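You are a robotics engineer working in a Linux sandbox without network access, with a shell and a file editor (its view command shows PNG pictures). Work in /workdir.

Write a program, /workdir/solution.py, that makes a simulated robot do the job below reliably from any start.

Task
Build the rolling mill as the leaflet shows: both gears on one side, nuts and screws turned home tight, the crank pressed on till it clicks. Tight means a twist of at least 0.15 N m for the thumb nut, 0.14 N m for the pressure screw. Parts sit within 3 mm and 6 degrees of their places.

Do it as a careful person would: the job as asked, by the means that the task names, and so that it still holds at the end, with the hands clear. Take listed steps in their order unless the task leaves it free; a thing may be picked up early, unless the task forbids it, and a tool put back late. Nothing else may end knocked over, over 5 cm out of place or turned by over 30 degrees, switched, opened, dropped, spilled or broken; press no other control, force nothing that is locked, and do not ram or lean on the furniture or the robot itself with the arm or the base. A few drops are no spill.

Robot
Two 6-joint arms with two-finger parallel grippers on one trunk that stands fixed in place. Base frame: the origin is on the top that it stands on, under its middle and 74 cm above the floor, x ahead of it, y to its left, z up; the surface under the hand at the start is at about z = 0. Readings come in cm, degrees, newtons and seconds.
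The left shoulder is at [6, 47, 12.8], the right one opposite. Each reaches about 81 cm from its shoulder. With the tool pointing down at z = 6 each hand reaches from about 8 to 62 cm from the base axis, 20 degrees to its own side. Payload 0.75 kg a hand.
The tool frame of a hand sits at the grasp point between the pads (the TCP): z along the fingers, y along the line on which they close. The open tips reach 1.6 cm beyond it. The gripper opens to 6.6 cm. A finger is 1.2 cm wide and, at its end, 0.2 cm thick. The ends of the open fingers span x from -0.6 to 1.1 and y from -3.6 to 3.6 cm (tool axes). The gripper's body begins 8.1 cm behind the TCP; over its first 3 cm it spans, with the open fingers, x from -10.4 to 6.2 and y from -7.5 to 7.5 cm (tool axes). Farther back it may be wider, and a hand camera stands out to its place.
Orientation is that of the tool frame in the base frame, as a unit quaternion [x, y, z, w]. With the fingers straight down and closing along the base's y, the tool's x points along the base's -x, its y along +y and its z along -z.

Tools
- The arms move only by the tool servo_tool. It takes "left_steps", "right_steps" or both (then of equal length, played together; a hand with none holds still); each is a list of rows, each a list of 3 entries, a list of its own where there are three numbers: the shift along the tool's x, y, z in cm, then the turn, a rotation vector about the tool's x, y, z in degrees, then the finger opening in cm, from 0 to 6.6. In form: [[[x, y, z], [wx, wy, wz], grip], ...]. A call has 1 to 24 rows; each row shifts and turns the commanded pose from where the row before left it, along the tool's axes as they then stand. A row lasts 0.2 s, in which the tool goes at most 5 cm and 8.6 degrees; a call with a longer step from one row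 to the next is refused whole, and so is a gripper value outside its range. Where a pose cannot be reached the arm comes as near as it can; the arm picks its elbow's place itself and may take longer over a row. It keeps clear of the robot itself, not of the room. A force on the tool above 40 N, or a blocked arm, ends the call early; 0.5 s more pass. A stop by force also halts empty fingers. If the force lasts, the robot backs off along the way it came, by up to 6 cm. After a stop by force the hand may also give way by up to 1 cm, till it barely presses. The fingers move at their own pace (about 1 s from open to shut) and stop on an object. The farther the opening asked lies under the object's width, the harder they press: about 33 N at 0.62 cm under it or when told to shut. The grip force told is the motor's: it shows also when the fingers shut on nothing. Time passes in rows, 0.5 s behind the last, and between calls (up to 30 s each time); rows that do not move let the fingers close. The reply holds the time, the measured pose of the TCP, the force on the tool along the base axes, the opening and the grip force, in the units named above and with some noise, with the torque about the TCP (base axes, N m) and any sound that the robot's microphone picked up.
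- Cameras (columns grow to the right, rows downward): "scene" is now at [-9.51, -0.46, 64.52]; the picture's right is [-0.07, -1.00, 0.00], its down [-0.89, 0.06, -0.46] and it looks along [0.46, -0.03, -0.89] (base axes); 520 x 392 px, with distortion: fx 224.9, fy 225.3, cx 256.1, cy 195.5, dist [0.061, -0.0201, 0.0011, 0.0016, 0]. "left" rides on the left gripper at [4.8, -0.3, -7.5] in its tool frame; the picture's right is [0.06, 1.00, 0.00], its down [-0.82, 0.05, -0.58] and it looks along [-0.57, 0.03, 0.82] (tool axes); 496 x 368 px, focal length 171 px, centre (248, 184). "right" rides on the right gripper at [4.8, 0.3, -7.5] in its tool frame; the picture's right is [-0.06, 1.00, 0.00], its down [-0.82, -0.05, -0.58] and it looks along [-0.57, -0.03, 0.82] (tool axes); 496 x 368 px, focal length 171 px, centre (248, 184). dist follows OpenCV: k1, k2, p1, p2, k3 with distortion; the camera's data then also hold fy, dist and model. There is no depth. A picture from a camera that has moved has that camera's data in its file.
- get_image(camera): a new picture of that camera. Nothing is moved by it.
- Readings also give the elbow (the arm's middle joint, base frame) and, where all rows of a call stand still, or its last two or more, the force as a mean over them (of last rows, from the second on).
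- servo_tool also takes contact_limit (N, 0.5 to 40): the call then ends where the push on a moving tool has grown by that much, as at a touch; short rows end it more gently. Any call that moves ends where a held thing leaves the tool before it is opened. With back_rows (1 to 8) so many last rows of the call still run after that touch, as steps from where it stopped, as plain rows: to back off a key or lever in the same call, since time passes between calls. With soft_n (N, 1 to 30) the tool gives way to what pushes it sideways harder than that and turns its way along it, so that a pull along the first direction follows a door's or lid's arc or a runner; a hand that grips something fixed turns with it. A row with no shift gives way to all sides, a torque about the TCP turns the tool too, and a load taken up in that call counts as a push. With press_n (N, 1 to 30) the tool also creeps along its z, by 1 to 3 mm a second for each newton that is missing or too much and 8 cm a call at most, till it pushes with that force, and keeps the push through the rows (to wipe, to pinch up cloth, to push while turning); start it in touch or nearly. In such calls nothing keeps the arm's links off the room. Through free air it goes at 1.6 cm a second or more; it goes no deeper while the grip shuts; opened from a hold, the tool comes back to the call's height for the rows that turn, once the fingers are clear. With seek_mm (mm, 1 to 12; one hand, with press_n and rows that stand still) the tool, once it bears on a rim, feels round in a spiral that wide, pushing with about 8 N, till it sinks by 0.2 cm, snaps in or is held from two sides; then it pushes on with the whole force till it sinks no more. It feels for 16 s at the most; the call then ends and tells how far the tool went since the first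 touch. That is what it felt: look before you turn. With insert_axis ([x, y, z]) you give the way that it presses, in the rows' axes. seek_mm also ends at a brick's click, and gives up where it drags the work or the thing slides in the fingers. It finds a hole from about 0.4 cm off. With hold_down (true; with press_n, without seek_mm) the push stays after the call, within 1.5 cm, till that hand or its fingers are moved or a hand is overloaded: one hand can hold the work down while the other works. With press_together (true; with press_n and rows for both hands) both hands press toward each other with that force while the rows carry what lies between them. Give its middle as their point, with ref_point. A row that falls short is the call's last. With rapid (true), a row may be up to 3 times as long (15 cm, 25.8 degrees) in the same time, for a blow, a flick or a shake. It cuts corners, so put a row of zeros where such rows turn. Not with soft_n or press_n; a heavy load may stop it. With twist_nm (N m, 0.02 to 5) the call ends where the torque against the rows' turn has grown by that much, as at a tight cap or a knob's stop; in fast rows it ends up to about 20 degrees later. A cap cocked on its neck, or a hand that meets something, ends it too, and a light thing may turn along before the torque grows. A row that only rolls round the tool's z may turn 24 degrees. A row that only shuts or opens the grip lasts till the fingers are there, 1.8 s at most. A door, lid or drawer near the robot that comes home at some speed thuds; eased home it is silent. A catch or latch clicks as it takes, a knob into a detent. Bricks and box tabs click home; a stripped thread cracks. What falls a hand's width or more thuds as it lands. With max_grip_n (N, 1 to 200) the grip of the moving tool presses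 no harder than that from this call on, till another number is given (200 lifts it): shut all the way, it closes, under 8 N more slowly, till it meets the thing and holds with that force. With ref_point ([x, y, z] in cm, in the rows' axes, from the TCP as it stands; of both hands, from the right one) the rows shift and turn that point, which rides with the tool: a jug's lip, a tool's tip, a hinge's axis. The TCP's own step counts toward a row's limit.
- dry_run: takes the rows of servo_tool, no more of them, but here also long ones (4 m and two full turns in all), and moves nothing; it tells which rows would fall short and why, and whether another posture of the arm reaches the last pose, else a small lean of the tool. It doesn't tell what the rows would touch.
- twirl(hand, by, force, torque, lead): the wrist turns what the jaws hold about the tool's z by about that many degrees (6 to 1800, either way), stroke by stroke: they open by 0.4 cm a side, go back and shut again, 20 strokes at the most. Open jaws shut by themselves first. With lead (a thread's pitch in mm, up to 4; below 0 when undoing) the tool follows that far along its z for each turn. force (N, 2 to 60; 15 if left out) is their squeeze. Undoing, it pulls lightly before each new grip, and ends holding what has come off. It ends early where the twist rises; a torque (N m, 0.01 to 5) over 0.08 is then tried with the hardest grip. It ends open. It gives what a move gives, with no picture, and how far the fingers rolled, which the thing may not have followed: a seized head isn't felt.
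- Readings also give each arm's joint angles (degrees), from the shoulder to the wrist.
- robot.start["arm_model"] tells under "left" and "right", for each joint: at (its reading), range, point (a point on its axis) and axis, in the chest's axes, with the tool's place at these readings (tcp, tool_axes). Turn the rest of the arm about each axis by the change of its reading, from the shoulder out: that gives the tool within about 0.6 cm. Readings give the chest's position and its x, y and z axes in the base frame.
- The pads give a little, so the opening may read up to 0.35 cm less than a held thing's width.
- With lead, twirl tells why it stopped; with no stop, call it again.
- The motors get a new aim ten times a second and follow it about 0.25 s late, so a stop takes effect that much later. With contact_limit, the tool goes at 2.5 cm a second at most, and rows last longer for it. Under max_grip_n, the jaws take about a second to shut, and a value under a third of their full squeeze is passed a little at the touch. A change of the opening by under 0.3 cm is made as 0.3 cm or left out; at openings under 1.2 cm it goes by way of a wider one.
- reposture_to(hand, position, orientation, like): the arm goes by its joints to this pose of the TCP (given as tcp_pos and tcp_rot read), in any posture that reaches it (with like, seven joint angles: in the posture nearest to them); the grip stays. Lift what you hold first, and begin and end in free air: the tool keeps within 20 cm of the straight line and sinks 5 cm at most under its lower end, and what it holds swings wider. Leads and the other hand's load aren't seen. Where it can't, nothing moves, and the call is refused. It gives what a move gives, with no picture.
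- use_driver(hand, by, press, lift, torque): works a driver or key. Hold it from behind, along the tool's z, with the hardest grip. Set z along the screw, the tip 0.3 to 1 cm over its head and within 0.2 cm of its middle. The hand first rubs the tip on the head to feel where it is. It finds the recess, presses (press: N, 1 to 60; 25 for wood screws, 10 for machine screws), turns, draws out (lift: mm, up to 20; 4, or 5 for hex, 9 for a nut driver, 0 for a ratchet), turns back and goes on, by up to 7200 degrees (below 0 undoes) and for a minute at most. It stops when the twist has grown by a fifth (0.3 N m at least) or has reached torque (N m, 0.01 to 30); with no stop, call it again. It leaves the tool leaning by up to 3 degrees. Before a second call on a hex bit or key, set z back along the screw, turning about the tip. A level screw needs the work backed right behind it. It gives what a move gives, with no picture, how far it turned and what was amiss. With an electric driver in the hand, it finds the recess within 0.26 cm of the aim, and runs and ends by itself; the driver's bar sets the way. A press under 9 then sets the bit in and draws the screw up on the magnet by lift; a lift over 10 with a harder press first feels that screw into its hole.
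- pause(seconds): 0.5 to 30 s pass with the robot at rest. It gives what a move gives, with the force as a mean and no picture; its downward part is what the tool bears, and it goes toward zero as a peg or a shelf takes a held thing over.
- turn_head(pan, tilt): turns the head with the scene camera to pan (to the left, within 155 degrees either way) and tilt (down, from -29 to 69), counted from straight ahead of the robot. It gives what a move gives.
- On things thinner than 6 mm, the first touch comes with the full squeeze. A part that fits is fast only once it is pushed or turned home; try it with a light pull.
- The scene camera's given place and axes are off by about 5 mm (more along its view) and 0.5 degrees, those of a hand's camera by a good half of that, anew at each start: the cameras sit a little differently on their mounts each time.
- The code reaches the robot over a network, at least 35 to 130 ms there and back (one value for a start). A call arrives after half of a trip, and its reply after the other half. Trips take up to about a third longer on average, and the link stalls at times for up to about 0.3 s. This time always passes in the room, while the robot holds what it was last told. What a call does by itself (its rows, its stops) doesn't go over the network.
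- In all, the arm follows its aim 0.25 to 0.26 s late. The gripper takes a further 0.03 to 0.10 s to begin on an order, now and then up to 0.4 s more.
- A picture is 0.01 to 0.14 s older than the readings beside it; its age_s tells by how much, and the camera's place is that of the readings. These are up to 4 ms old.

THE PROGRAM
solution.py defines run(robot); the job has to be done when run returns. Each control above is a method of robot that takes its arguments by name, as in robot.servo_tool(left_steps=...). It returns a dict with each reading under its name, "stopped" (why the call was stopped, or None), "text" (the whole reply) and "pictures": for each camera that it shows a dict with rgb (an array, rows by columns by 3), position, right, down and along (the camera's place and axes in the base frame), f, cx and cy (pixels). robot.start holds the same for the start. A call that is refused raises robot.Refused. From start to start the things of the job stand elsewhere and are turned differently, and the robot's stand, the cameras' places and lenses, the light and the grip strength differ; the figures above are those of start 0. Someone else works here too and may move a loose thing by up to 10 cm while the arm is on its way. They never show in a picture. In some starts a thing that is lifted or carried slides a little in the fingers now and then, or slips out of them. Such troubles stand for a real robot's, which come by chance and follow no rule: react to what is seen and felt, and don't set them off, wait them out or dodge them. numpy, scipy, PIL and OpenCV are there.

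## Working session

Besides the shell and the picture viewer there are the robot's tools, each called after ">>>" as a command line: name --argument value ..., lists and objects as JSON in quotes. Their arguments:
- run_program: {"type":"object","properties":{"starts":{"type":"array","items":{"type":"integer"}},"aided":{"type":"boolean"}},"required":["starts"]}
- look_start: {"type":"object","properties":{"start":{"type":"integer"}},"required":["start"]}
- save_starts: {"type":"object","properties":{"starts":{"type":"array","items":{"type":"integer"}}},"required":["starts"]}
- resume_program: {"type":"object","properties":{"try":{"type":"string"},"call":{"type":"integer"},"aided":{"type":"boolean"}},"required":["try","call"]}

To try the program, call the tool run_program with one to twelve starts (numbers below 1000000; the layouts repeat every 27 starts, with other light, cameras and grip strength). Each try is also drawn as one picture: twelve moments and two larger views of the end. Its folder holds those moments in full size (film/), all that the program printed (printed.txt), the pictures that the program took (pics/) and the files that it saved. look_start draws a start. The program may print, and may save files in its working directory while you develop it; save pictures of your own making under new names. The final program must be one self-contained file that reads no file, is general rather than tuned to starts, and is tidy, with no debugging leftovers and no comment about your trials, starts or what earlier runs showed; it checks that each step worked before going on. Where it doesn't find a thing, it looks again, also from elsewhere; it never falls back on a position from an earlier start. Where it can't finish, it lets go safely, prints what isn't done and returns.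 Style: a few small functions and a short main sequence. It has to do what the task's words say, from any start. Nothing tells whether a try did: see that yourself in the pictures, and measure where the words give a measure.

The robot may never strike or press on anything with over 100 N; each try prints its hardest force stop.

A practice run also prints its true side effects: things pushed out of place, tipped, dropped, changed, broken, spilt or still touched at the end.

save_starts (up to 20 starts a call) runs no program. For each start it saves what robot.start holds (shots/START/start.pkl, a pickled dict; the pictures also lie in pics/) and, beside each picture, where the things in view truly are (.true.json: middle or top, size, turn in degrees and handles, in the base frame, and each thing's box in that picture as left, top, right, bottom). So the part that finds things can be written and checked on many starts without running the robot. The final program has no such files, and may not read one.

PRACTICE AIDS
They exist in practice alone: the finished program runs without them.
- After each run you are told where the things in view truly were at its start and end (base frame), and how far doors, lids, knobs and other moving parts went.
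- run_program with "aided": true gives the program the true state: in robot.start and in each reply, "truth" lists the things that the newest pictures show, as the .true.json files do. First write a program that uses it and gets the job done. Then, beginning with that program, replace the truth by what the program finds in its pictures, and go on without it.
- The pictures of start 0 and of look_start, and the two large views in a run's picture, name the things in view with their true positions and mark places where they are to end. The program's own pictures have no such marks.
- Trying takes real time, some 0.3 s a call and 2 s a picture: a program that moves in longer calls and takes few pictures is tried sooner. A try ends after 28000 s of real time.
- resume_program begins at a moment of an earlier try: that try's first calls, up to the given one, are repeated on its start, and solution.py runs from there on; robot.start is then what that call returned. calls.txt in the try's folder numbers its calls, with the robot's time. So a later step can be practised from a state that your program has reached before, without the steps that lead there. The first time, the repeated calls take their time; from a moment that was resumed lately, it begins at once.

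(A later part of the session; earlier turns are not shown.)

>>> run_program --starts '[113,115,116,117,118,119,120,121]' --aided true

```text
start 113: the program ran to its end; ended at 1728 s after 833 calls; force stops 0; side effects: none; picture: runs/054_start113/film.png
truly, at the start (base frame, cm): bronze bearing middle [-0.4, -18.4, 2.1], turned -140.0 degrees; bronze bearing middle [5.0, -23.0, 2.5], turned -90.0 degrees; bronze bearing middle [5.0, -29.8, 2.5], turned -90.0 degrees; bronze bearing middle [8.9, -11.0, 2.1], turned -77.0 degrees; pressure block middle [11.8, -23.0, 1.9], turned -90.0 degrees; pressure block middle [10.6, -35.3, 1.3], turned -130.0 degrees; drive roller middle [3.8, 24.7, 2.9], turned -57.0 degrees; top roller middle [10.3, 25.5, 2.9], turned -62.0 degrees; mill bridge middle [19.3, 24.6, 1.7], turned -91.0 degrees; thumb nut middle [6.4, -18.2, 1.5], turned 49.0 degrees; pressure screw middle [24.0, -15.8, 3.8], turned 90.0 degrees; thumb nut middle [9.9, -30.1, 1.5], turned 91.0 degrees; pressure screw middle [25.5, -20.8, 2.3], turned -160.0 degrees; mill crank middle [21.5, -29.3, 2.0], turned 0.0 degrees; roller board middle [12.3, 24.7, 1.6], turned -91.0 degrees; fittings board middle [14.5, -23.0, 1.5], turned -90.0 degrees
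truly, at the end (base frame, cm): bronze bearing middle [17.5, 6.4, 8.7], turned 90.0 degrees; bronze bearing middle [17.5, -2.4, 12.2], turned 90.0 degrees; bronze bearing middle [32.1, -14.1, 1.3], turned -28.0 degrees; pressure block middle [11.8, -23.0, 1.9], turned -90.0 degrees; pressure block middle [10.6, -35.3, 1.3], turned -130.0 degrees; drive roller middle [17.5, 1.7, 8.6], turned -1.0 degrees; top roller middle [10.3, 25.5, 2.9], turned -111.0 degrees; mill bridge middle [19.3, 24.6, 1.7], turned -91.0 degrees; thumb nut middle [6.4, -18.2, 1.5], turned 49.0 degrees; pressure screw middle [24.0, -15.8, 3.8], turned 90.0 degrees; thumb nut middle [9.9, -30.1, 1.5], turned 91.0 degrees; pressure screw middle [25.5, -20.8, 2.3], turned -160.0 degrees; mill crank middle [21.5, -29.3, 2.0], turned 0.0 degrees; rolling mill leaflet middle [44.7, -6.5, 13.3], turned -83.0 degrees; fittings board middle [14.5, -23.0, 1.5], turned -90.0 degrees; mill frame middle [17.5, 2.0, 8.9], turned -90.0 degrees
Hitch: the bearing has slipped
Hitch: the fingers miss the bearing
Hitch: no hand can bring the bearing to its place
Hitch: the bearing has slipped
Hitch: no hand can bring the bearing to its place
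RESULT [833 t1728 cpu386] be (h) be dr be (h) (h) (h) (h) 323 MB

start 115: the program ran to its end; ended at 2329 s after 1338 calls; force stops 0; side effects: none; picture: runs/054_start115/film.png
truly, at the start (base frame, cm): bronze bearing middle [4.2, -11.3, 2.3], turned 45.0 degrees; bronze bearing middle [4.7, -22.7, 2.5], turned -97.0 degrees; bronze bearing middle [3.8, -29.5, 2.5], turned -97.0 degrees; bronze bearing middle [10.7, -17.6, 2.5], turned -171.0 degrees; pressure block middle [11.4, -23.6, 1.9], turned -97.0 degrees; pressure block middle [10.6, -30.3, 1.9], turned -97.0 degrees; drive roller middle [3.2, 25.5, 2.9], turned -64.0 degrees; top roller middle [9.6, 27.2, 2.9], turned -66.0 degrees; mill bridge middle [18.1, 32.3, 1.7], turned 62.0 degrees; thumb nut middle [21.1, -15.5, 1.5], turned -71.0 degrees; pressure screw middle [27.3, -14.1, 1.0], turned 81.0 degrees; thumb nut middle [17.7, -22.3, 1.5], turned 83.0 degrees; pressure screw middle [23.6, -24.3, 3.8], turned 83.0 degrees; mill crank middle [20.3, -31.0, 2.0], turned -7.0 degrees; fittings board middle [14.1, -23.9, 1.5], turned -97.0 degrees; roller board middle [11.6, 26.7, 1.6], turned -84.0 degrees
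truly, at the end (base frame, cm): bronze bearing middle [17.5, -2.4, 12.2], turned 90.0 degrees; bronze bearing middle [17.5, -2.4, 8.7], turned 90.0 degrees; pressure block middle [17.5, -2.4, 14.0], turned -90.0 degrees; pressure block middle [17.5, 6.4, 14.0], turned 90.0 degrees; drive roller middle [17.5, 1.6, 8.6], turned -180.0 degrees; top roller middle [17.5, 2.8, 12.0], turned -135.0 degrees; mill bridge middle [17.6, 1.9, 16.5], turned 90.0 degrees; thumb nut middle [20.1, -2.4, 17.7], turned -28.0 degrees; pressure screw middle [17.6, 6.3, 18.1], turned 178.0 degrees; thumb nut middle [14.9, 6.4, 17.7], turned 40.0 degrees; pressure screw middle [17.6, -2.5, 18.1], turned 143.0 degrees; mill crank middle [18.3, -8.0, 5.7], turned 0.0 degrees; fittings board middle [14.1, -23.9, 1.5], turned -97.0 degrees; roller board middle [11.6, 26.7, 1.6], turned -84.0 degrees; rolling mill leaflet middle [44.4, 7.4, 13.3], turned -89.0 degrees; mill frame middle [17.5, 2.0, 8.9], turned -90.0 degrees
Hitch: the bearing has slipped
Hitch: the crank has slipped
RESULT [1338 t2329 cpu336] be be dr (h) be be to bl bl br nu nu sc sc (h) cr 323 MB

start 116: the program ran to its end; ended at 2052 s after 1153 calls; force stops 0; side effects: none; picture: runs/054_start116/film.png
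truly, at the start (base frame, cm): bronze bearing middle [4.2, -11.4, 2.5], turned -101.0 degrees; bronze bearing middle [10.9, -28.4, 2.5], turned -2.0 degrees; bronze bearing middle [4.3, -28.8, 2.5], turned -7.0 degrees; bronze bearing middle [12.1, -16.2, 2.5], turned -100.0 degrees; pressure block middle [10.8, -22.9, 1.9], turned -100.0 degrees; pressure block middle [8.8, -34.3, 1.6], turned 51.0 degrees; drive roller middle [9.2, 21.5, 2.9], turned -65.0 degrees; top roller middle [15.4, 23.7, 2.9], turned -66.0 degrees; mill bridge middle [23.2, 33.7, 1.7], turned -137.0 degrees; thumb nut middle [18.2, -16.6, 1.5], turned 80.0 degrees; pressure screw middle [25.8, -19.0, 2.3], turned 40.0 degrees; thumb nut middle [17.2, -22.0, 1.5], turned 80.0 degrees; pressure screw middle [23.0, -24.3, 3.8], turned 80.0 degrees; mill crank middle [19.2, -30.8, 2.0], turned -10.0 degrees; fittings board middle [13.5, -23.4, 1.5], turned -100.0 degrees; rolling mill leaflet middle [47.1, 12.2, 13.3], turned -76.0 degrees
truly, at the end (base frame, cm): bronze bearing middle [17.5, -2.4, 8.7], turned 90.0 degrees; bronze bearing middle [17.5, -2.4, 12.2], turned -90.0 degrees; pressure block middle [17.5, -2.4, 14.0], turned 90.0 degrees; pressure block middle [17.5, 6.4, 14.0], turned -89.0 degrees; drive roller middle [17.5, 1.6, 8.6], turned -180.0 degrees; top roller middle [17.5, 2.7, 12.0], turned -140.0 degrees; mill bridge middle [17.5, 2.1, 16.5], turned 90.0 degrees; thumb nut middle [20.1, -2.4, 17.7], turned 52.0 degrees; pressure screw middle [17.5, 6.5, 18.1], turned -101.0 degrees; thumb nut middle [14.9, 6.4, 17.7], turned 48.0 degrees; pressure screw middle [17.5, -2.3, 18.1], turned 137.0 degrees; mill crank middle [18.1, -8.0, 5.7], turned 0.0 degrees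; roller board middle [17.5, 23.4, 1.6], turned -79.0 degrees; fittings board middle [13.5, -23.4, 1.5], turned -101.0 degrees; rolling mill leaflet middle [47.1, 12.2, 13.3], turned -76.0 degrees; mill frame middle [17.5, 2.0, 8.9], turned -90.0 degrees
Hitch: the crank is not where it was
RESULT [1153 t2052 cpu314] be be dr be be to bl bl br nu nu sc sc (h) cr 331 MB

start 117: the program ran to its end; ended at 1898 s after 1014 calls; force stops 0; side effects: none; picture: runs/054_start117/film.png
truly, at the start (base frame, cm): bronze bearing middle [1.8, -15.4, 2.5], turned 42.0 degrees; bronze bearing middle [4.7, -24.6, 2.5], turned -89.0 degrees; bronze bearing middle [6.1, -33.2, 2.5], turned 127.0 degrees; bronze bearing middle [9.6, -11.2, 1.7], turned 91.0 degrees; pressure block middle [11.5, -24.4, 1.9], turned -89.0 degrees; pressure block middle [11.7, -31.2, 1.9], turned -89.0 degrees; drive roller middle [1.6, 25.5, 2.9], turned 11.0 degrees; top roller middle [8.0, 26.8, 2.9], turned -2.0 degrees; mill bridge middle [16.6, 20.7, 1.7], turned -93.0 degrees; thumb nut middle [17.5, -15.2, 1.5], turned 162.0 degrees; pressure screw middle [32.7, -29.2, 1.5], turned -43.0 degrees; thumb nut middle [17.5, -22.3, 1.5], turned 91.0 degrees; pressure screw middle [30.5, -16.1, 3.0], turned 28.0 degrees; mill crank middle [21.3, -30.5, 2.0], turned 1.0 degrees; fittings board middle [14.2, -24.4, 1.5], turned -89.0 degrees
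truly, at the end (base frame, cm): bronze bearing middle [17.5, 6.4, 12.2], turned 90.0 degrees; bronze bearing middle [17.5, 6.4, 8.7], turned -90.0 degrees; pressure block middle [17.5, -2.4, 14.0], turned -90.0 degrees; pressure block middle [17.5, 6.4, 14.0], turned 90.0 degrees; drive roller middle [17.5, 1.7, 8.6], turned -79.0 degrees; top roller middle [17.5, 2.7, 12.0], turned -80.0 degrees; mill bridge middle [17.4, 1.9, 16.5], turned -90.0 degrees; thumb nut middle [14.9, 6.4, 17.7], turned 87.0 degrees; thumb nut middle [20.1, -2.4, 17.7], turned 37.0 degrees; pressure screw middle [17.4, -2.5, 18.1], turned -18.0 degrees; mill crank middle [21.3, -30.5, 2.0], turned 2.0 degrees; mill frame middle [17.5, 2.0, 8.9], turned -90.0 degrees; roller board middle [10.0, 26.2, 1.6], turned -87.0 degrees; rolling mill leaflet middle [45.6, 0.5, 13.3], turned -84.0 degrees; fittings board middle [14.1, -24.4, 1.5], turned -88.0 degrees
Hitch: the screw has turned in the fingers
Hitch: the screw is not where it was
RESULT [1014 t1898 cpu339] be be dr be be to bl bl br nu nu (h) (h) (WRONG) sc!17.9 314 MB

start 118: the program ran to its end; ended at 957 s after 457 calls; force stops 0; side effects: mill bearing3 is still touched; picture: runs/054_start118/film.png
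truly, at the start (base frame, cm): bronze bearing middle [0.7, -14.9, 2.5], turned -136.0 degrees; bronze bearing middle [5.1, -23.2, 2.5], turned -148.0 degrees; bronze bearing middle [3.5, -31.1, 2.5], turned -92.0 degrees; bronze bearing middle [9.1, -10.6, 1.3], turned 98.0 degrees; pressure block middle [10.5, -24.5, 1.9], turned -92.0 degrees; pressure block middle [11.6, -30.2, 1.9], turned 30.0 degrees; drive roller middle [3.9, 25.4, 2.9], turned -54.0 degrees; top roller middle [10.3, 26.6, 2.9], turned -59.0 degrees; mill bridge middle [19.3, 26.2, 1.7], turned -88.0 degrees; thumb nut middle [13.0, -19.8, 1.5], turned -105.0 degrees; pressure screw middle [23.0, -17.7, 3.8], turned 88.0 degrees; thumb nut middle [16.7, -22.7, 1.5], turned 88.0 degrees; pressure screw middle [37.5, -27.6, 1.5], turned -88.0 degrees; mill crank middle [20.0, -31.1, 2.0], turned -2.0 degrees; fittings board middle [13.2, -24.6, 1.5], turned -92.0 degrees; rolling mill leaflet middle [44.3, 10.1, 13.3], turned -75.0 degrees
truly, at the end (base frame, cm): bronze bearing middle [17.5, -2.4, 8.7], turned 90.0 degrees; bronze bearing middle [31.7, -8.7, 1.7], turned 40.0 degrees; bronze bearing middle [17.5, 6.4, 8.7], turned 90.0 degrees; bronze bearing middle [31.5, 11.1, 3.8], turned 124.0 degrees; pressure block middle [10.6, -24.5, 1.9], turned -92.0 degrees; pressure block middle [11.6, -30.2, 1.9], turned 30.0 degrees; drive roller middle [17.5, 1.8, 8.6], turned -89.0 degrees; top roller middle [10.3, 26.6, 2.9], turned -118.0 degrees; mill bridge middle [19.4, 26.2, 1.7], turned -88.0 degrees; thumb nut middle [13.0, -19.8, 1.5], turned -105.0 degrees; pressure screw middle [23.0, -17.7, 3.8], turned 88.0 degrees; thumb nut middle [16.7, -22.7, 1.5], turned 88.0 degrees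; pressure screw middle [37.5, -27.6, 1.5], turned -88.0 degrees; mill crank middle [20.0, -31.1, 2.0], turned -2.0 degrees; rolling mill leaflet middle [50.5, 12.1, 13.3], turned -66.0 degrees; mill frame middle [17.5, 2.0, 8.9], turned -90.0 degrees
Hitch: the bearing is not where it was
Hitch: the left arm has no clear way
Hitch: the left arm has no clear way
Hitch: the left arm has no clear way
Hitch: the left arm has no clear way
RESULT [457 t957 cpu244] be (h) be dr (h) (h) (h) (h) 323 MB

start 119: the program ran to its end; ended at 2128 s after 1203 calls; force stops 0; side effects: none; picture: runs/054_start119/film.png
truly, at the start (base frame, cm): bronze bearing middle [2.7, -12.0, 2.4], turned 38.0 degrees; bronze bearing middle [5.0, -23.4, 2.5], turned -93.0 degrees; bronze bearing middle [4.8, -32.7, 2.5], turned -105.0 degrees; bronze bearing middle [10.2, -14.6, 2.5], turned -112.0 degrees; pressure block middle [11.8, -23.8, 1.9], turned -93.0 degrees; pressure block middle [12.3, -33.1, 1.9], turned 101.0 degrees; drive roller middle [1.9, 22.8, 2.9], turned -22.0 degrees; top roller middle [8.4, 23.8, 2.9], turned -34.0 degrees; mill bridge middle [18.1, 19.2, 1.7], turned 97.0 degrees; thumb nut middle [18.0, -11.0, 0.7], turned 89.0 degrees; pressure screw middle [24.4, -17.4, 3.8], turned 87.0 degrees; thumb nut middle [17.1, -23.1, 1.5], turned -72.0 degrees; pressure screw middle [24.0, -23.8, 3.8], turned 87.0 degrees; mill crank middle [21.1, -30.7, 2.0], turned -3.0 degrees; fittings board middle [14.5, -24.0, 1.5], turned -93.0 degrees; roller board middle [10.4, 23.1, 1.6], turned -90.0 degrees
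truly, at the end (base frame, cm): bronze bearing middle [17.5, -2.4, 12.2], turned 90.0 degrees; bronze bearing middle [17.5, -2.4, 8.7], turned 90.0 degrees; pressure block middle [17.4, -2.4, 14.0], turned -90.0 degrees; pressure block middle [17.5, 6.4, 14.0], turned 90.0 degrees; drive roller middle [17.5, 1.6, 8.6], turned -180.0 degrees; top roller middle [17.5, 2.8, 12.0], turned -133.0 degrees; mill bridge middle [17.5, 2.0, 16.5], turned 90.0 degrees; thumb nut middle [20.1, -2.4, 17.7], turned 94.0 degrees; pressure screw middle [17.6, -2.4, 18.1], turned 53.0 degrees; thumb nut middle [14.9, 6.4, 17.7], turned -99.0 degrees; pressure screw middle [17.5, 6.4, 18.1], turned 53.0 degrees; mill crank middle [18.1, -8.0, 5.7], turned 0.0 degrees; fittings board middle [14.4, -24.1, 1.5], turned -93.0 degrees; roller board middle [10.4, 23.1, 1.6], turned -90.0 degrees; rolling mill leaflet middle [46.9, 9.8, 13.3], turned -105.0 degrees; mill frame middle [17.5, 2.0, 8.9], turned -90.0 degrees
Hitch: the bearing has slipped
Hitch: the block has slipped
RESULT [1203 t2128 cpu283] be be dr (h) be be to bl (h) bl br nu nu sc sc cr 324 MB

start 120: the program ran to its end; ended at 2431 s after 1289 calls; force stops 0; side effects: none; picture: runs/054_start120/film.png
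truly, at the start (base frame, cm): bronze bearing middle [3.6, -17.1, 2.5], turned -117.0 degrees; bronze bearing middle [2.9, -23.1, 2.5], turned 147.0 degrees; bronze bearing middle [4.1, -31.7, 2.5], turned -81.0 degrees; bronze bearing middle [14.8, -11.4, 2.3], turned 39.0 degrees; pressure block middle [11.8, -23.0, 1.9], turned -90.0 degrees; pressure block middle [9.9, -28.0, 1.9], turned -2.0 degrees; drive roller middle [6.1, 23.5, 2.9], turned -63.0 degrees; top roller middle [12.4, 25.3, 2.9], turned -65.0 degrees; mill bridge middle [19.4, 32.3, 1.7], turned 93.0 degrees; thumb nut middle [3.3, -11.6, 1.0], turned 61.0 degrees; pressure screw middle [33.2, -27.4, 1.5], turned -87.0 degrees; thumb nut middle [17.9, -21.0, 1.5], turned 90.0 degrees; pressure screw middle [25.9, -20.9, 2.3], turned -64.0 degrees; mill crank middle [21.5, -29.2, 2.0], turned 0.0 degrees; rolling mill leaflet middle [45.0, 0.0, 13.3], turned -94.0 degrees; mill frame middle [17.5, 2.0, 8.9], turned -90.0 degrees
truly, at the end (base frame, cm): bronze bearing middle [17.5, -2.4, 12.2], turned 90.0 degrees; bronze bearing middle [17.5, -2.4, 8.7], turned 90.0 degrees; pressure block middle [17.5, -2.4, 14.0], turned -90.0 degrees; pressure block middle [17.5, 6.4, 14.0], turned 90.0 degrees; drive roller middle [17.5, 1.6, 8.6], turned -180.0 degrees; top roller middle [17.5, 2.6, 12.0], turned -148.0 degrees; mill bridge middle [17.4, 1.9, 16.5], turned 90.0 degrees; thumb nut middle [14.9, 6.4, 17.7], turned -41.0 degrees; pressure screw middle [17.5, 6.3, 18.1], turned -145.0 degrees; thumb nut middle [20.1, -2.4, 17.7], turned 70.0 degrees; pressure screw middle [17.4, -2.5, 18.1], turned 63.0 degrees; mill crank middle [18.3, -8.0, 5.7], turned 0.0 degrees; roller board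 middle [14.5, 24.8, 1.6], turned -83.0 degrees; fittings board middle [14.5, -23.0, 1.5], turned -90.0 degrees; mill frame middle [17.5, 2.0, 8.9], turned -90.0 degrees; rolling mill leaflet middle [45.2, 0.1, 13.3], turned -93.0 degrees
RESULT [1289 t2431 cpu419] be be dr be be to bl bl br nu nu sc sc cr 322 MB

start 121: the program ran to its end; ended at 2138 s after 1226 calls; force stops 0; side effects: none; picture: runs/054_start121/film.png
truly, at the start (base frame, cm): bronze bearing middle [3.4, -14.8, 2.5], turned 139.0 degrees; bronze bearing middle [6.5, -23.8, 2.5], turned -92.0 degrees; bronze bearing middle [6.2, -30.5, 2.5], turned -92.0 degrees; bronze bearing middle [18.3, -16.4, 2.5], turned -152.0 degrees; pressure block middle [12.0, -25.7, 1.9], turned 87.0 degrees; pressure block middle [14.6, -36.2, 1.3], turned -165.0 degrees; drive roller middle [3.5, 19.8, 2.9], turned -58.0 degrees; top roller middle [9.8, 21.7, 2.9], turned -60.0 degrees; mill bridge middle [18.3, 25.5, 1.7], turned 90.0 degrees; thumb nut middle [8.6, -11.6, 0.7], turned -6.0 degrees; pressure screw middle [25.7, -17.2, 3.8], turned 88.0 degrees; thumb nut middle [19.4, -22.2, 1.5], turned 88.0 degrees; pressure screw middle [25.5, -23.6, 3.8], turned 88.0 degrees; mill crank middle [22.8, -30.6, 2.0], turned -2.0 degrees; fittings board middle [16.0, -24.1, 1.5], turned -92.0 degrees
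truly, at the end (base frame, cm): bronze bearing middle [17.5, -2.4, 12.2], turned 89.0 degrees; bronze bearing middle [17.5, -2.4, 8.7], turned 90.0 degrees; pressure block middle [17.5, -2.4, 14.0], turned 90.0 degrees; drive roller middle [17.5, 1.6, 8.6], turned -180.0 degrees; top roller middle [17.5, 2.8, 12.0], turned -2.0 degrees; mill bridge middle [17.5, 2.0, 16.5], turned 90.0 degrees; thumb nut middle [20.1, -2.4, 17.7], turned -50.0 degrees; pressure screw middle [17.5, -2.4, 18.1], turned 59.0 degrees; thumb nut middle [14.9, 6.4, 17.7], turned 41.0 degrees; pressure screw middle [17.5, 6.4, 18.1], turned 70.0 degrees; mill crank middle [18.2, -8.0, 5.7], turned 0.0 degrees; fittings board middle [16.0, -24.1, 1.5], turned -92.0 degrees; roller board middle [11.9, 21.3, 1.6], turned -82.0 degrees; rolling mill leaflet middle [46.4, 5.3, 13.3], turned -102.0 degrees; mill frame middle [17.5, 2.0, 8.9], turned -90.0 degrees
Hitch: the bearing has turned in the fingers
Hitch: the block has slipped
RESULT [1226 t2138 cpu305] (h) be be dr be be to bl (h) bl br nu nu sc sc cr 338 MB
```

```bash
cd /workdir; cut -c1-240 runs/054_start118/log.txt | grep -v "push \[" | head -150
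```

```text
overview [3 t4 cpu15] frame [17.47  2.1   0.26] 0.74 fittings board [ 13.15 -24.51  -1.95] 0.63 roller board [12.3  25.89  1.78] 0.52 leaflet [44.74 10.35 14.54] 0.39
calibrated [16 t38 cpu18] left 6 [-0.2  0.6  0.6  0.5 -0.5 -1.3] [-0.05  0.44  0.11]
calibrated [31 t64 cpu20] right 6 [-0.2 -0.3  0.1  1.7 -0.6  1.5] [-0.03 -0.04  0.18]
survey [73 t134 cpu80] cra[ 20.1 -31.2   2. ]0.59 bri[19.2 26.4  1.5]0.64 top[10.1 26.6  2.9]0.50 dri[ 3.6 25.4  2.9]0.47 bea[  0.8 -15.1   2.5]0.62 bea[  9.2 -10.8   1.4]0.55 bea[  3.7 -31.2   2.5]0.55 bea[  5.2 -23.4   2.5]0.53 nut[ 16.8 
== checkpoint 0 [73 t134 cpu80]
  examined [79 t176 cpu82] right bearing [  0.83 -15.18   2.49] up [-0. -0.  1.] 0.61 3
  pick [79 t176 cpu82] right bearing lean 0>0 cost 0.3 to [17.49 -2.3   7.5 ]
   closed [85 t185 cpu82] 2.65 lean 0 off [ 0.05 -0.04 -0.08]
   load [88 t187 cpu83] moved [-0.01 -0.1  -0.02 -0.    0.    0.  ] est [  0.93 -15.45   6.38] tilt 0.2 TRUE [0.8, -15.2, 6.5] 1 -135.0
   way [88 t187 cpu83] [ -0. -14.   8.] [ -0. -14.  11.] [ 20. -24.  10.]
   picked [90 t192 cpu83] 2.65 vs plan [ 0.05 -0.1   0.06 -0.    0.    0.  ]
   way [90 t192 cpu83] [ 20. -24.  10.] [ 20. -24.  19.] [19. -2. 23.]
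   load [95 t202 cpu84] moved [ 0.    0.   -0.01 -0.    0.    0.  ] est [17.55 -2.13 18.1 ] tilt 0.2 TRUE [17.5, -2.2, 18.1] 1 90.0
   sight [95 t202 cpu84] top [-0.02  0.07 -0.01  0.15 -0.09  0.2 ]
   aimed [98 t208 cpu84] [ 0.04  0.01 -0.01]
   let go [104 t215 cpu84] [ 0.04 -4.52  7.32 -0.27 -0.07 -0.02] [0.4, -1.3, 1.3]
   seat [115 t231 cpu87] bearing 3 h-0.06 c0.50 ([17.5, -2.4, 8.7], 90.0, 0)
   JUDGE 0.00 True 
   TRUE [17.5, -2.4, 8.7] off 0.00 frame ([17.5, 2.0, 8.9], -90.0, 0)
== checkpoint 1 [115 t231 cpu87]
  examined [121 t246 cpu91] right bearing [  5.25 -23.43   2.49] up [ 0. -0.  1.] 0.57 3
  pick [121 t246 cpu94] right bearing lean 0>0 cost 0.6 to [30.  0.  0.]
   closed [127 t258 cpu94] 2.65 lean 0 off [ 0.11 -0.03 -0.03]
   load [130 t261 cpu94] moved [-0.   -0.07  0.01  0.    0.   -0.  ] est [  5.14 -23.6    6.42] tilt 0.4 TRUE [5.0, -23.3, 6.5] 1 -148.0
   way [130 t261 cpu94] [  4. -22.   8.] [ 20. -22.  10.]
   picked [131 t263 cpu94] 2.65 vs plan [ 0.09 -0.07  0.04  0.   -0.15 -0.  ]
   way [131 t263 cpu94] [ 20. -22.  10.] [ 20. -22.  13.] [32. -0. 13.] [32. -0.  7.]
   load [135 t271 cpu95] moved [ 0.01 -0.01 -0.01  0.    0.   -0.  ] est [30.04  0.2   4.97] tilt 0.1 TRUE [30.0, 0.1, 4.9] 0 74.0
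   let go [137 t274 cpu95] [ 12.61  -2.24   0.07  -0.01  -0.17 -15.18] [1.1, 3.9, 11.0]
  examined [156 t315 cpu98] left bearing [29.82  0.07  1.4 ] up [0. 0. 1.] 0.62 3
  pick [156 t315 cpu98] left bearing lean 0>0 cost 0.4 to [17.45  6.5   7.5 ]
   TROUBLE in pick [159 t324 cpu98] the bearing is not where it was
   TROUBLE in fetch [159 t324 cpu98] the bearing is not where it was
   TROUBLE in assemble [159 t324 cpu98] the bearing is not where it was
Hitch: the bearing is not where it was
== checkpoint trouble [159 t324 cpu98]
overview [161 t327 cpu98] frame [17.47  2.1   0.26] 0.74 fittings board [ 13.15 -24.51  -1.95] 0.63 roller board [12.3  25.89  1.78] 0.52 leaflet [44.74 10.35 14.54] 0.39
   seat [167 t336 cpu101] bearing 3 h7.62 c0.02 ([17.5, -2.4, 8.7], 90.0, 0)
   JUDGE 8.80 False 
  examined [176 t355 cpu104] right bearing [  9.16 -10.84   1.37] up [-0.  1.  0.] 0.61 3
  clear out [176 t355 cpu109] bearing [  9.16 -10.84   1.37]
   closed [183 t378 cpu117] 3.19 lean 10 off [-0.04  0.03 -0.07]
   way [184 t379 cpu117] [ 10. -11.   6.] [ 10. -11.  12.] [ 20. -16.  12.]
  set aside [186 t383 cpu117] right
   way [186 t383 cpu117] [ 20. -16.  12.] [ 32. -14.   9.] [ 32. -14.   6.]
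   let go [189 t389 cpu117] [ 15.68 -17.18   1.66  48.69 -93.83 -94.06] [1.1, 0.3, 2.2]
  examined [200 t412 cpu120] right bearing [  3.71 -31.27   2.47] up [ 0. -0.  1.] 0.59 3
  pick [200 t412 cpu123] right bearing lean 0>0 cost 0.9 to [30.  0.  0.]
   ! [205 t423 cpu123] servo_tool None right hand out of reach, approached as far as the arm can: row 3 (row 3: the arm would meet the robot's body; short by 0.3 cm and 0.0 degrees)
   closed [206 t424 cpu123] 2.65 lean 0 off [-0.08 -0.07  0.18]
   load [209 t426 cpu123] moved [-0.06 -0.08 -0.02 -0.    0.    0.  ] est [  4.03 -31.75   5.93] tilt 0.7 TRUE [3.8, -31.5, 6.1] 1 -92.0
   way [209 t426 cpu123] [  2. -32.   8.] [  2. -32.  11.] [ 20. -32.  10.]
   picked [211 t431 cpu123] 2.65 vs plan [-0.12 -0.08 -0.21 -0.   -0.2   0.  ]
   way [211 t431 cpu124] [ 20. -32.  10.] [ 20. -32.  13.] [32. -0. 13.] [32. -0.  7.]
   load [216 t442 cpu124] moved [ 0.01 -0.03 -0.02 -0.    0.    0.  ] est [30.    0.04  4.65] tilt 0.3 TRUE [29.9, 0.0, 4.6] 0 75.0
   let go [218 t445 cpu124] [ 12.45  -2.21   0.11   0.22  -0.11 -15.3 ] [-0.1, -0.3, 8.7]
  examined [234 t479 cpu127] left bearing [29.68  0.23  1.42] up [-0. -0.  1.] 0.63 3
  pick [234 t479 cpu127] left bearing lean 0>0 cost 0.4 to [17.45  6.5   7.5 ]
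   closed [241 t493 cpu128] 2.65 lean 0 off [ 0.06  0.11 -0.07]
   load [244 t495 cpu128] moved [-0.08 -0.02 -0.03 -0.    0.    0.  ] est [29.63  0.49  4.49] tilt 0.9 TRUE [29.8, 0.3, 4.8] 1 78.0
   picked [244 t495 cpu128] 2.65 vs plan [-0.1  -0.02  0.05 -0.    0.    0.  ]
   way [244 t495 cpu129] [31.  0.  6.] [27.  5. 10.] [27.  5. 22.] [15.  8. 28.] [19.  7. 23.]
   load [250 t505 cpu129] moved [-0.01 -0.01 -0.02 -0.    0.    0.  ] est [17.45  6.46 17.95] tilt 0.3 TRUE [17.5, 6.3, 18.0] 0 91.0
   sight [250 t505 cpu129] top [-0.03  0.13 -0.02  0.    0.09  0.26]
   aimed [253 t511 cpu129] [ 0.04 -0.01  0.02]
   let go [259 t519 cpu129] [-0.08  4.35  7.53 -0.31  0.1  -0.44] [0.5, -1.6, 1.9]
   seat [270 t535 cpu133] bearing 3 h-0.03 c0.52 ([17.5, 6.4, 8.7], 90.0, 0)
   JUDGE 0.00 True 
   TRUE [17.5, 6.4, 8.7] off 0.00 frame ([17.5, 2.0, 8.9], -90.0, 0)
== checkpoint 2 [270 t535 cpu133]
  examined [278 t557 cpu135] left drive roller [ 3.63 25.36  2.94] up [-0. -0.  1.] 0.59 3
  pick [278 t557 cpu135] left drive roller lean 0>0 cost 0.9 to [17.47  2.1   8.9 ]
   closed [284 t569 cpu135] 3.35 lean 0 off [-0.02  0.04 -0.15]
   load [287 t572 cpu135] moved [ 0.01 -0.   -0.02  0.    0.    0.  ] est [ 3.51 25.63  6.9 ] tilt 0.1 TRUE [3.9, 25.7, 6.7] 90 20.0
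   way [287 t572 cpu136] [ 4. 26.  8.] [ 4. 26. 11.] [20. 26. 10.]
   picked [289 t576 cpu136] 3.35 vs plan [ 0.01 -0.05  0.12 -0.28  0.    0.  ]
   way [289 t576 cpu136] [20. 26.  9.] [20. 26. 21.] [17.  2. 21.] [17.  2. 19.]
   load [294 t584 cpu136] moved [0.01 0.   0.01 0.   0.   0.  ] est [17.58  1.85 12.86] tilt 0.3 TRUE [17.7, 1.8, 12.9] 90 -97.0
   sight [294 t584 cpu137] top [-0.12  0.16 -0.01 -0.04  0.15  0.1 ]
   aimed [298 t592 cpu137] [-0.03 -0.01 -0.02]
   let go [302 t596 cpu137] [-0.01 -0.05  9.07 -0.18  0.01  0.07] [-0.2, -0.9, -3.6]
   seat [313 t610 cpu139] drive roller 3 h-0.21 c0.54 ([17.5, 1.8, 8.6], -105.0, 90)
   JUDGE 0.11 True 
   TRUE [17.5, 1.8, 8.6] off 0.11 frame ([17.5, 2.0, 8.9], -90.0, 0)
== checkpoint 3 [313 t610 cpu139]
  examined [321 t630 cpu141] right bearing [ 31.81 -13.82   1.46] up [-0.  1.  0.] 0.55 3
  clear out [321 t630 cpu148] bearing [ 31.81 -13.82   1.46]
   closed [327 t660 cpu156] 3.38 lean 0 off [ 0.   -0.01 -0.05]
  set aside [328 t662 cpu156] right
   way [328 t662 cpu156] [ 31. -14.   6.] [30. -6.  6.]
   ! [330 t668 cpu156] servo_tool stopped in row 5 (right hand): the force on the tool changed by as much as was asked; the commanded pose now lies on the row's line, as far along as the tool got stopped in row 5 (right hand): the force on 
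   let go [330 t668 cpu156] [ 11.45  -9.35   4.82  37.39 103.87 105.94] [-1.8, -3.3, -1.8]
  examined [345 t696 cpu158] right bearing [27.58 -3.41  2.17] up [0.41 0.91 0.04] 0.59 3
  clear out [345 t696 cpu164] bearing [27.58 -3.41  2.17]
   closed [352 t723 cpu170] 3.38 lean 0 off [ 0.02  0.15 -0.07]
  set aside [353 t725 cpu170] left
   way [353 t725 cpu171] [28. -3.  5.] [29.  4. 11.] [27. 14. 12.] [30. 10.  6.]
   let go [357 t736 cpu171] [11.41  8.65  2.58 89.75 22.69 61.54] [0.2, -0.2, 0.5]
  examined [371 t761 cpu173] left bearing [30.9  10.42  1.07] up [ 0.  1. -0.] 0.64 3
  pick [371 t761 cpu174] left bearing lean 30>60 cost 16.2 to [ 24. -10.   0.]
   TROUBLE in plan_way [371 t761 cpu184] the left arm has no clear way
   TROUBLE in pick [371 t761 cpu184] the left arm has no clear way
   TROUBLE in fetch [371 t761 cpu184] the left arm has no clear way
   TROUBLE in assemble [371 t761 cpu184] the left arm has no clear way
Hitch: the left arm has no clear way
== checkpoint trouble [371 t761 cpu184]
   let go [371 t761 cpu184] None [-2.8, 6.7, -1.2]
overview [377 t783 cpu185] frame [17.47  2.1   0.26] 0.74 fittings board [ 13.15 -24.51  -1.95] 0.63 roller board [12.3  25.89  1.78] 0.52 leaflet [44.74 10.35 14.54] 0.39
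   seat [383 t792 cpu188] bearing 3 h0.02 c0.02 ([17.5, -2.4, 8.7], 90.0, 0)
   JUDGE 3.40 False 
  examined [395 t816 cpu190] left bearing [30.89 10.39  1.08] up [0. 1. 0.] 0.62 3
  pick [395 t816 cpu191] left bearing lean 30>60 cost 16.2 to [ 24. -10.   0.]
   TROUBLE in plan_way [395 t816 cpu200] the left arm has no clear way
   TROUBLE in pick [395 t816 cpu200] the left arm has no clear way
   TROUBLE in fetch [395 t816 cpu200] the left arm has no clear way
   TROUBLE in assemble [395 t816 cpu200] the left arm has no clear way
Hitch: the left arm has no clear way
== checkpoint trouble [395 t816 cpu200]
   let go [395 t816 cpu200] None [0.8, -2.0, 3.1]
overview [401 t838 cpu201] frame [17.47  2.1   0.26] 0.74 fittings board [ 13.15 -24.51  -1.95] 0.63 roller board [12.3  25.89  1.78] 0.52 leaflet [44.74 10.35 14.54] 0.39
   seat [407 t847 cpu204] bearing 3 h4.69 c0.01 ([17.5, -2.4, 8.7], 90.0, 0)
   JUDGE 3.40 False 
  examined [420 t877 cpu206] left bearing [30.89 10.44  1.03] up [ 0.  1. -0.] 0.61 3
  pick [420 t877 cpu207] left bearing lean 30>60 cost 16.2 to [ 24. -10.   0.]
   TROUBLE in plan_way [420 t877 cpu217] the left arm has no clear way
   TROUBLE in pick [420 t877 cpu217] the left arm has no clear way
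   TROUBLE in fetch [420 t877 cpu217] the left arm has no clear way
   TROUBLE in assemble [420 t877 cpu217] the left arm has no clear way
Hitch: the left arm has no clear way
== checkpoint trouble [420 t877 cpu217]
   let go [420 t877 cpu217] None [-0.2, 0.4, 1.2]
overview [425 t898 cpu218] frame [17.47  2.1   0.26] 0.74 fittings board [ 13.15 -24.51  -1.95] 0.63 roller board [12.3  25.89  1.78] 0.52 leaflet [44.74 10.35 14.54] 0.39
   seat [431 t906 cpu220] bearing 3 h-0.13 c0.02 ([17.5, -2.4, 8.7], 90.0, 0)
   JUDGE 3.40 False 
  examined [443 t930 cpu222] left bearing [30.89 10.39  1.08] up [0. 1. 0.] 0.63 3
  pick [443 t930 cpu223] left bearing lean 30>60 cost 16.2 to [ 24. -10.   0.]
   closed [454 t954 cpu228] 3.75 lean 30 off [ 0.   -0.04  0.08]
   load [457 t957 cpu229] moved [ 0.02 -0.29 -0.09 -1.48 -0.   -0.  ] est [31.19 11.34  3.37] tilt 89.9 TRUE [31.5, 11.1, 3.8] 92 124.0
   picked [457 t957 cpu229] 3.75 vs plan [ 0.02 -0.38 -0.11 -1.66 -0.   -0.  ]
   TROUBLE in plan_way [457 t957 cpu244] the left arm has no clear way
   TROUBLE in fetch [457 t957 cpu244] the left arm has no clear way
   TROUBLE in assemble [457 t957 cpu244] the left arm has no clear way
Hitch: the left arm has no clear way
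== checkpoint trouble [457 t957 cpu244]
RESULT [457 t957 cpu244] be (h) be dr (h) (h) (h) (h) 323 MB
```

```bash
cd /workdir && cut -c1-240 runs/054_start117/log.txt | grep -v "push \[" | tail -62
```

```text
   sight [813 t1500 cpu244] top [-0.04 -0.13  0.05 -0.01 -0.01  0.11]
   aimed [817 t1508 cpu244] [-0.01  0.04 -0.02]
   load [822 t1512 cpu244] moved [ 0.05  0.01  0.02  0.09 -0.66  0.02] est [17.51 -2.5  21.34] tilt 0.7 TRUE [17.8, -3.0, 21.2] 3 -58.0
   sight [822 t1512 cpu246] top [-0.05 -0.11  0.06 -0.01 -0.02 -0.01]
   aimed [828 t1524 cpu246] [ 0.   -0.05 -0.  ]
   load [833 t1528 cpu246] moved [  0.82  -0.    -0.09  -0.24 -11.31  -0.09] est [17.57 -2.68 21.12] tilt 11.6 TRUE [17.8, -3.0, 21.1] 3 -58.0
   sight [833 t1528 cpu247] top [-0.07 -0.1   0.07 -0.01  0.01 -0.01]
   TROUBLE in insert [833 t1528 cpu247] the screw has turned in the fingers
   TROUBLE in assemble [833 t1528 cpu247] the screw has turned in the fingers
Hitch: the screw has turned in the fingers
== checkpoint trouble [833 t1528 cpu247]
  set aside [833 t1528 cpu247] right
   way [833 t1528 cpu248] [18. -3. 24.] [18. -3. 29.] [30. -9. 29.] [30. -9. 11.]
   let go [837 t1538 cpu248] [ 12.76 -10.29   0.28  -6.02 -10.16 -59.14] [0.2, 0.7, 2.0]
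overview [842 t1546 cpu250] frame [17.55  1.79  0.08] 0.73 fittings board [ 14.07 -24.36   1.26] 0.64 roller board [ 9.91 26.03  3.16] 0.53 leaflet [45.78  0.42  6.01] 0.38
   seat [850 t1559 cpu253] screw 3 h0.65 c0.02 ([27.8, -0.6, 3.0], 91.0, 180)
   JUDGE 18.28 False 
   TROUBLE in examine [862 t1580 cpu255] the screw is not where it was
   TROUBLE in fetch [862 t1580 cpu255] the screw is not where it was
   TROUBLE in assemble [862 t1580 cpu255] the screw is not where it was
Hitch: the screw is not where it was
== checkpoint trouble [862 t1580 cpu255]
overview [866 t1589 cpu257] frame [17.55  1.79  0.08] 0.73 fittings board [ 14.07 -24.36   1.26] 0.64 roller board [ 9.91 26.03  3.16] 0.53 leaflet [45.78  0.42  6.01] 0.38
   seat [874 t1602 cpu260] screw 3 h0.11 c0.02 ([27.8, -0.6, 3.0], 91.0, 180)
   JUDGE 18.28 False 
  examined [882 t1619 cpu262] right screw [ 30.47 -16.38   3.1 ] up [ 0.  0. -1.] 0.57 3
  pick [882 t1619 cpu284] right screw lean 40>50 cost 12.6 to [30.26 -4.99  1.51]
   closed [888 t1650 cpu284] 0.63 lean 40 off [ 0.06 -0.07 -0.01]
   load [891 t1653 cpu284] moved [ 0.07 -0.04  0.02 -0.21 -0.74 -0.02] est [ 30.3  -16.14   7.01] tilt 179.3 TRUE [30.4, -15.9, 6.8] 179 27.0
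   picked [891 t1653 cpu284] 0.63 vs plan [-0.02 -0.04  0.   -0.21 -0.86 -0.02]
   way [891 t1653 cpu285] [ 31. -17.   7.] [ 31. -17.  17.] [30. -2. 17.] [30. -2.  5.]
   load [896 t1663 cpu285] moved [-0.04 -0.   -0.02 -0.47  0.01 -0.  ] est [30.27 -1.85  4.53] tilt 90.2 TRUE [30.1, -1.6, 4.4] 89 -175.0
   let go [898 t1666 cpu285] [ 13.05  -6.6    1.53 -65.39 -70.96 -65.69] [-1.3, -1.9, 6.2]
  examined [913 t1694 cpu287] right screw [30.16 -1.95  1.54] up [1. 0. 0.] 0.41 3
  pick [913 t1694 cpu326] left screw lean 40>50 cost 5.9 to [17.55 -2.62 15.7 ]
   closed [936 t1759 cpu327] 2.86 lean 40 off [ 0.16 -0.2   0.19]
   load [939 t1761 cpu328] moved [-0.05 -0.   -0.04 -0.44  0.7  -0.18] est [29.93 -1.45  4.47] tilt 88.3 TRUE [30.1, -1.6, 1.5] 90 -175.0
   picked [939 t1761 cpu328] 2.86 vs plan [-0.25 -0.    0.17 -0.44  0.75 -0.18]
   way [939 t1761 cpu329] [30.  2.  5.] [31.  3.  5.] [31.  3. 23.] [14. -3. 27.] [18. -2. 26.]
   load [946 t1776 cpu329] moved [-0.06  0.   -0.   -0.06  0.71  0.  ] est [17.49 -2.7  21.37] tilt 0.7 TRUE [27.2, -1.5, 3.0] 180 89.0
   sight [946 t1776 cpu330] top [ 0.01 -0.33  0.01 -0.01 -0.04 -0.06]
   aimed [948 t1781 cpu330] [-0.03 -0.01 -0.01]
   let go [951 t1784 cpu330] [-0.04 -4.29 15.54  0.43 -0.02 75.08] [-0.7, 8.3, 6.3]
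   seat [963 t1802 cpu333] screw 3 h0.61 c0.58 ([27.2, -1.5, 3.0], 89.0, 180)
   JUDGE 17.89 True WRONG
   aimed [972 t1819 cpu334] [-0.04  0.02 -0.04]
   seat [973 t1820 cpu334] screw 1 h0.65 c0.74 ([27.2, -1.5, 3.0], 89.0, 180)
   aimed [978 t1832 cpu335] [-0.05  0.02  0.13]
   seat [979 t1834 cpu335] screw 1 h0.62 c0.66 ([27.2, -1.5, 3.0], 89.0, 180)
   aimed [985 t1848 cpu336] [-0.07  0.01  0.  ]
   seat [986 t1849 cpu336] screw 1 h0.42 c0.67 ([27.2, -1.5, 3.0], 89.0, 180)
   aimed [991 t1862 cpu337] [-0.04  0.03  0.06]
   seat [992 t1863 cpu337] screw 1 h0.35 c0.67 ([27.2, -1.5, 3.0], 89.0, 180)
   seat [997 t1875 cpu338] screw 1 h0.26 c0.67 ([27.2, -1.5, 3.0], 89.0, 180)
   ! [998 t1878 cpu338] servo_tool stopped in row 12 (right hand): the torque grew by the amount asked; the commanded pose is now the measured one stopped in row 12 (right hand): the torque grew by the amount asked; the commanded pose is no
   aimed [1005 t1889 cpu339] [0.07 0.03 0.05]
   seat [1006 t1890 cpu339] screw 1 h0.11 c0.58 ([27.2, -1.5, 3.0], 89.0, 180)
   snug [1011 t1895 cpu339] 0.351 33.3
   let go [1011 t1895 cpu339] None [2.2, 3.2, -0.3]
   TRUE [27.2, -1.5, 3.0] off 17.89 frame ([17.5, 2.0, 8.9], -90.0, 0)
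== checkpoint 12 [1014 t1898 cpu339]
RESULT [1014 t1898 cpu339] be be dr be be to bl bl br nu nu (h) (h) (WRONG) sc!17.9 314 MB
```

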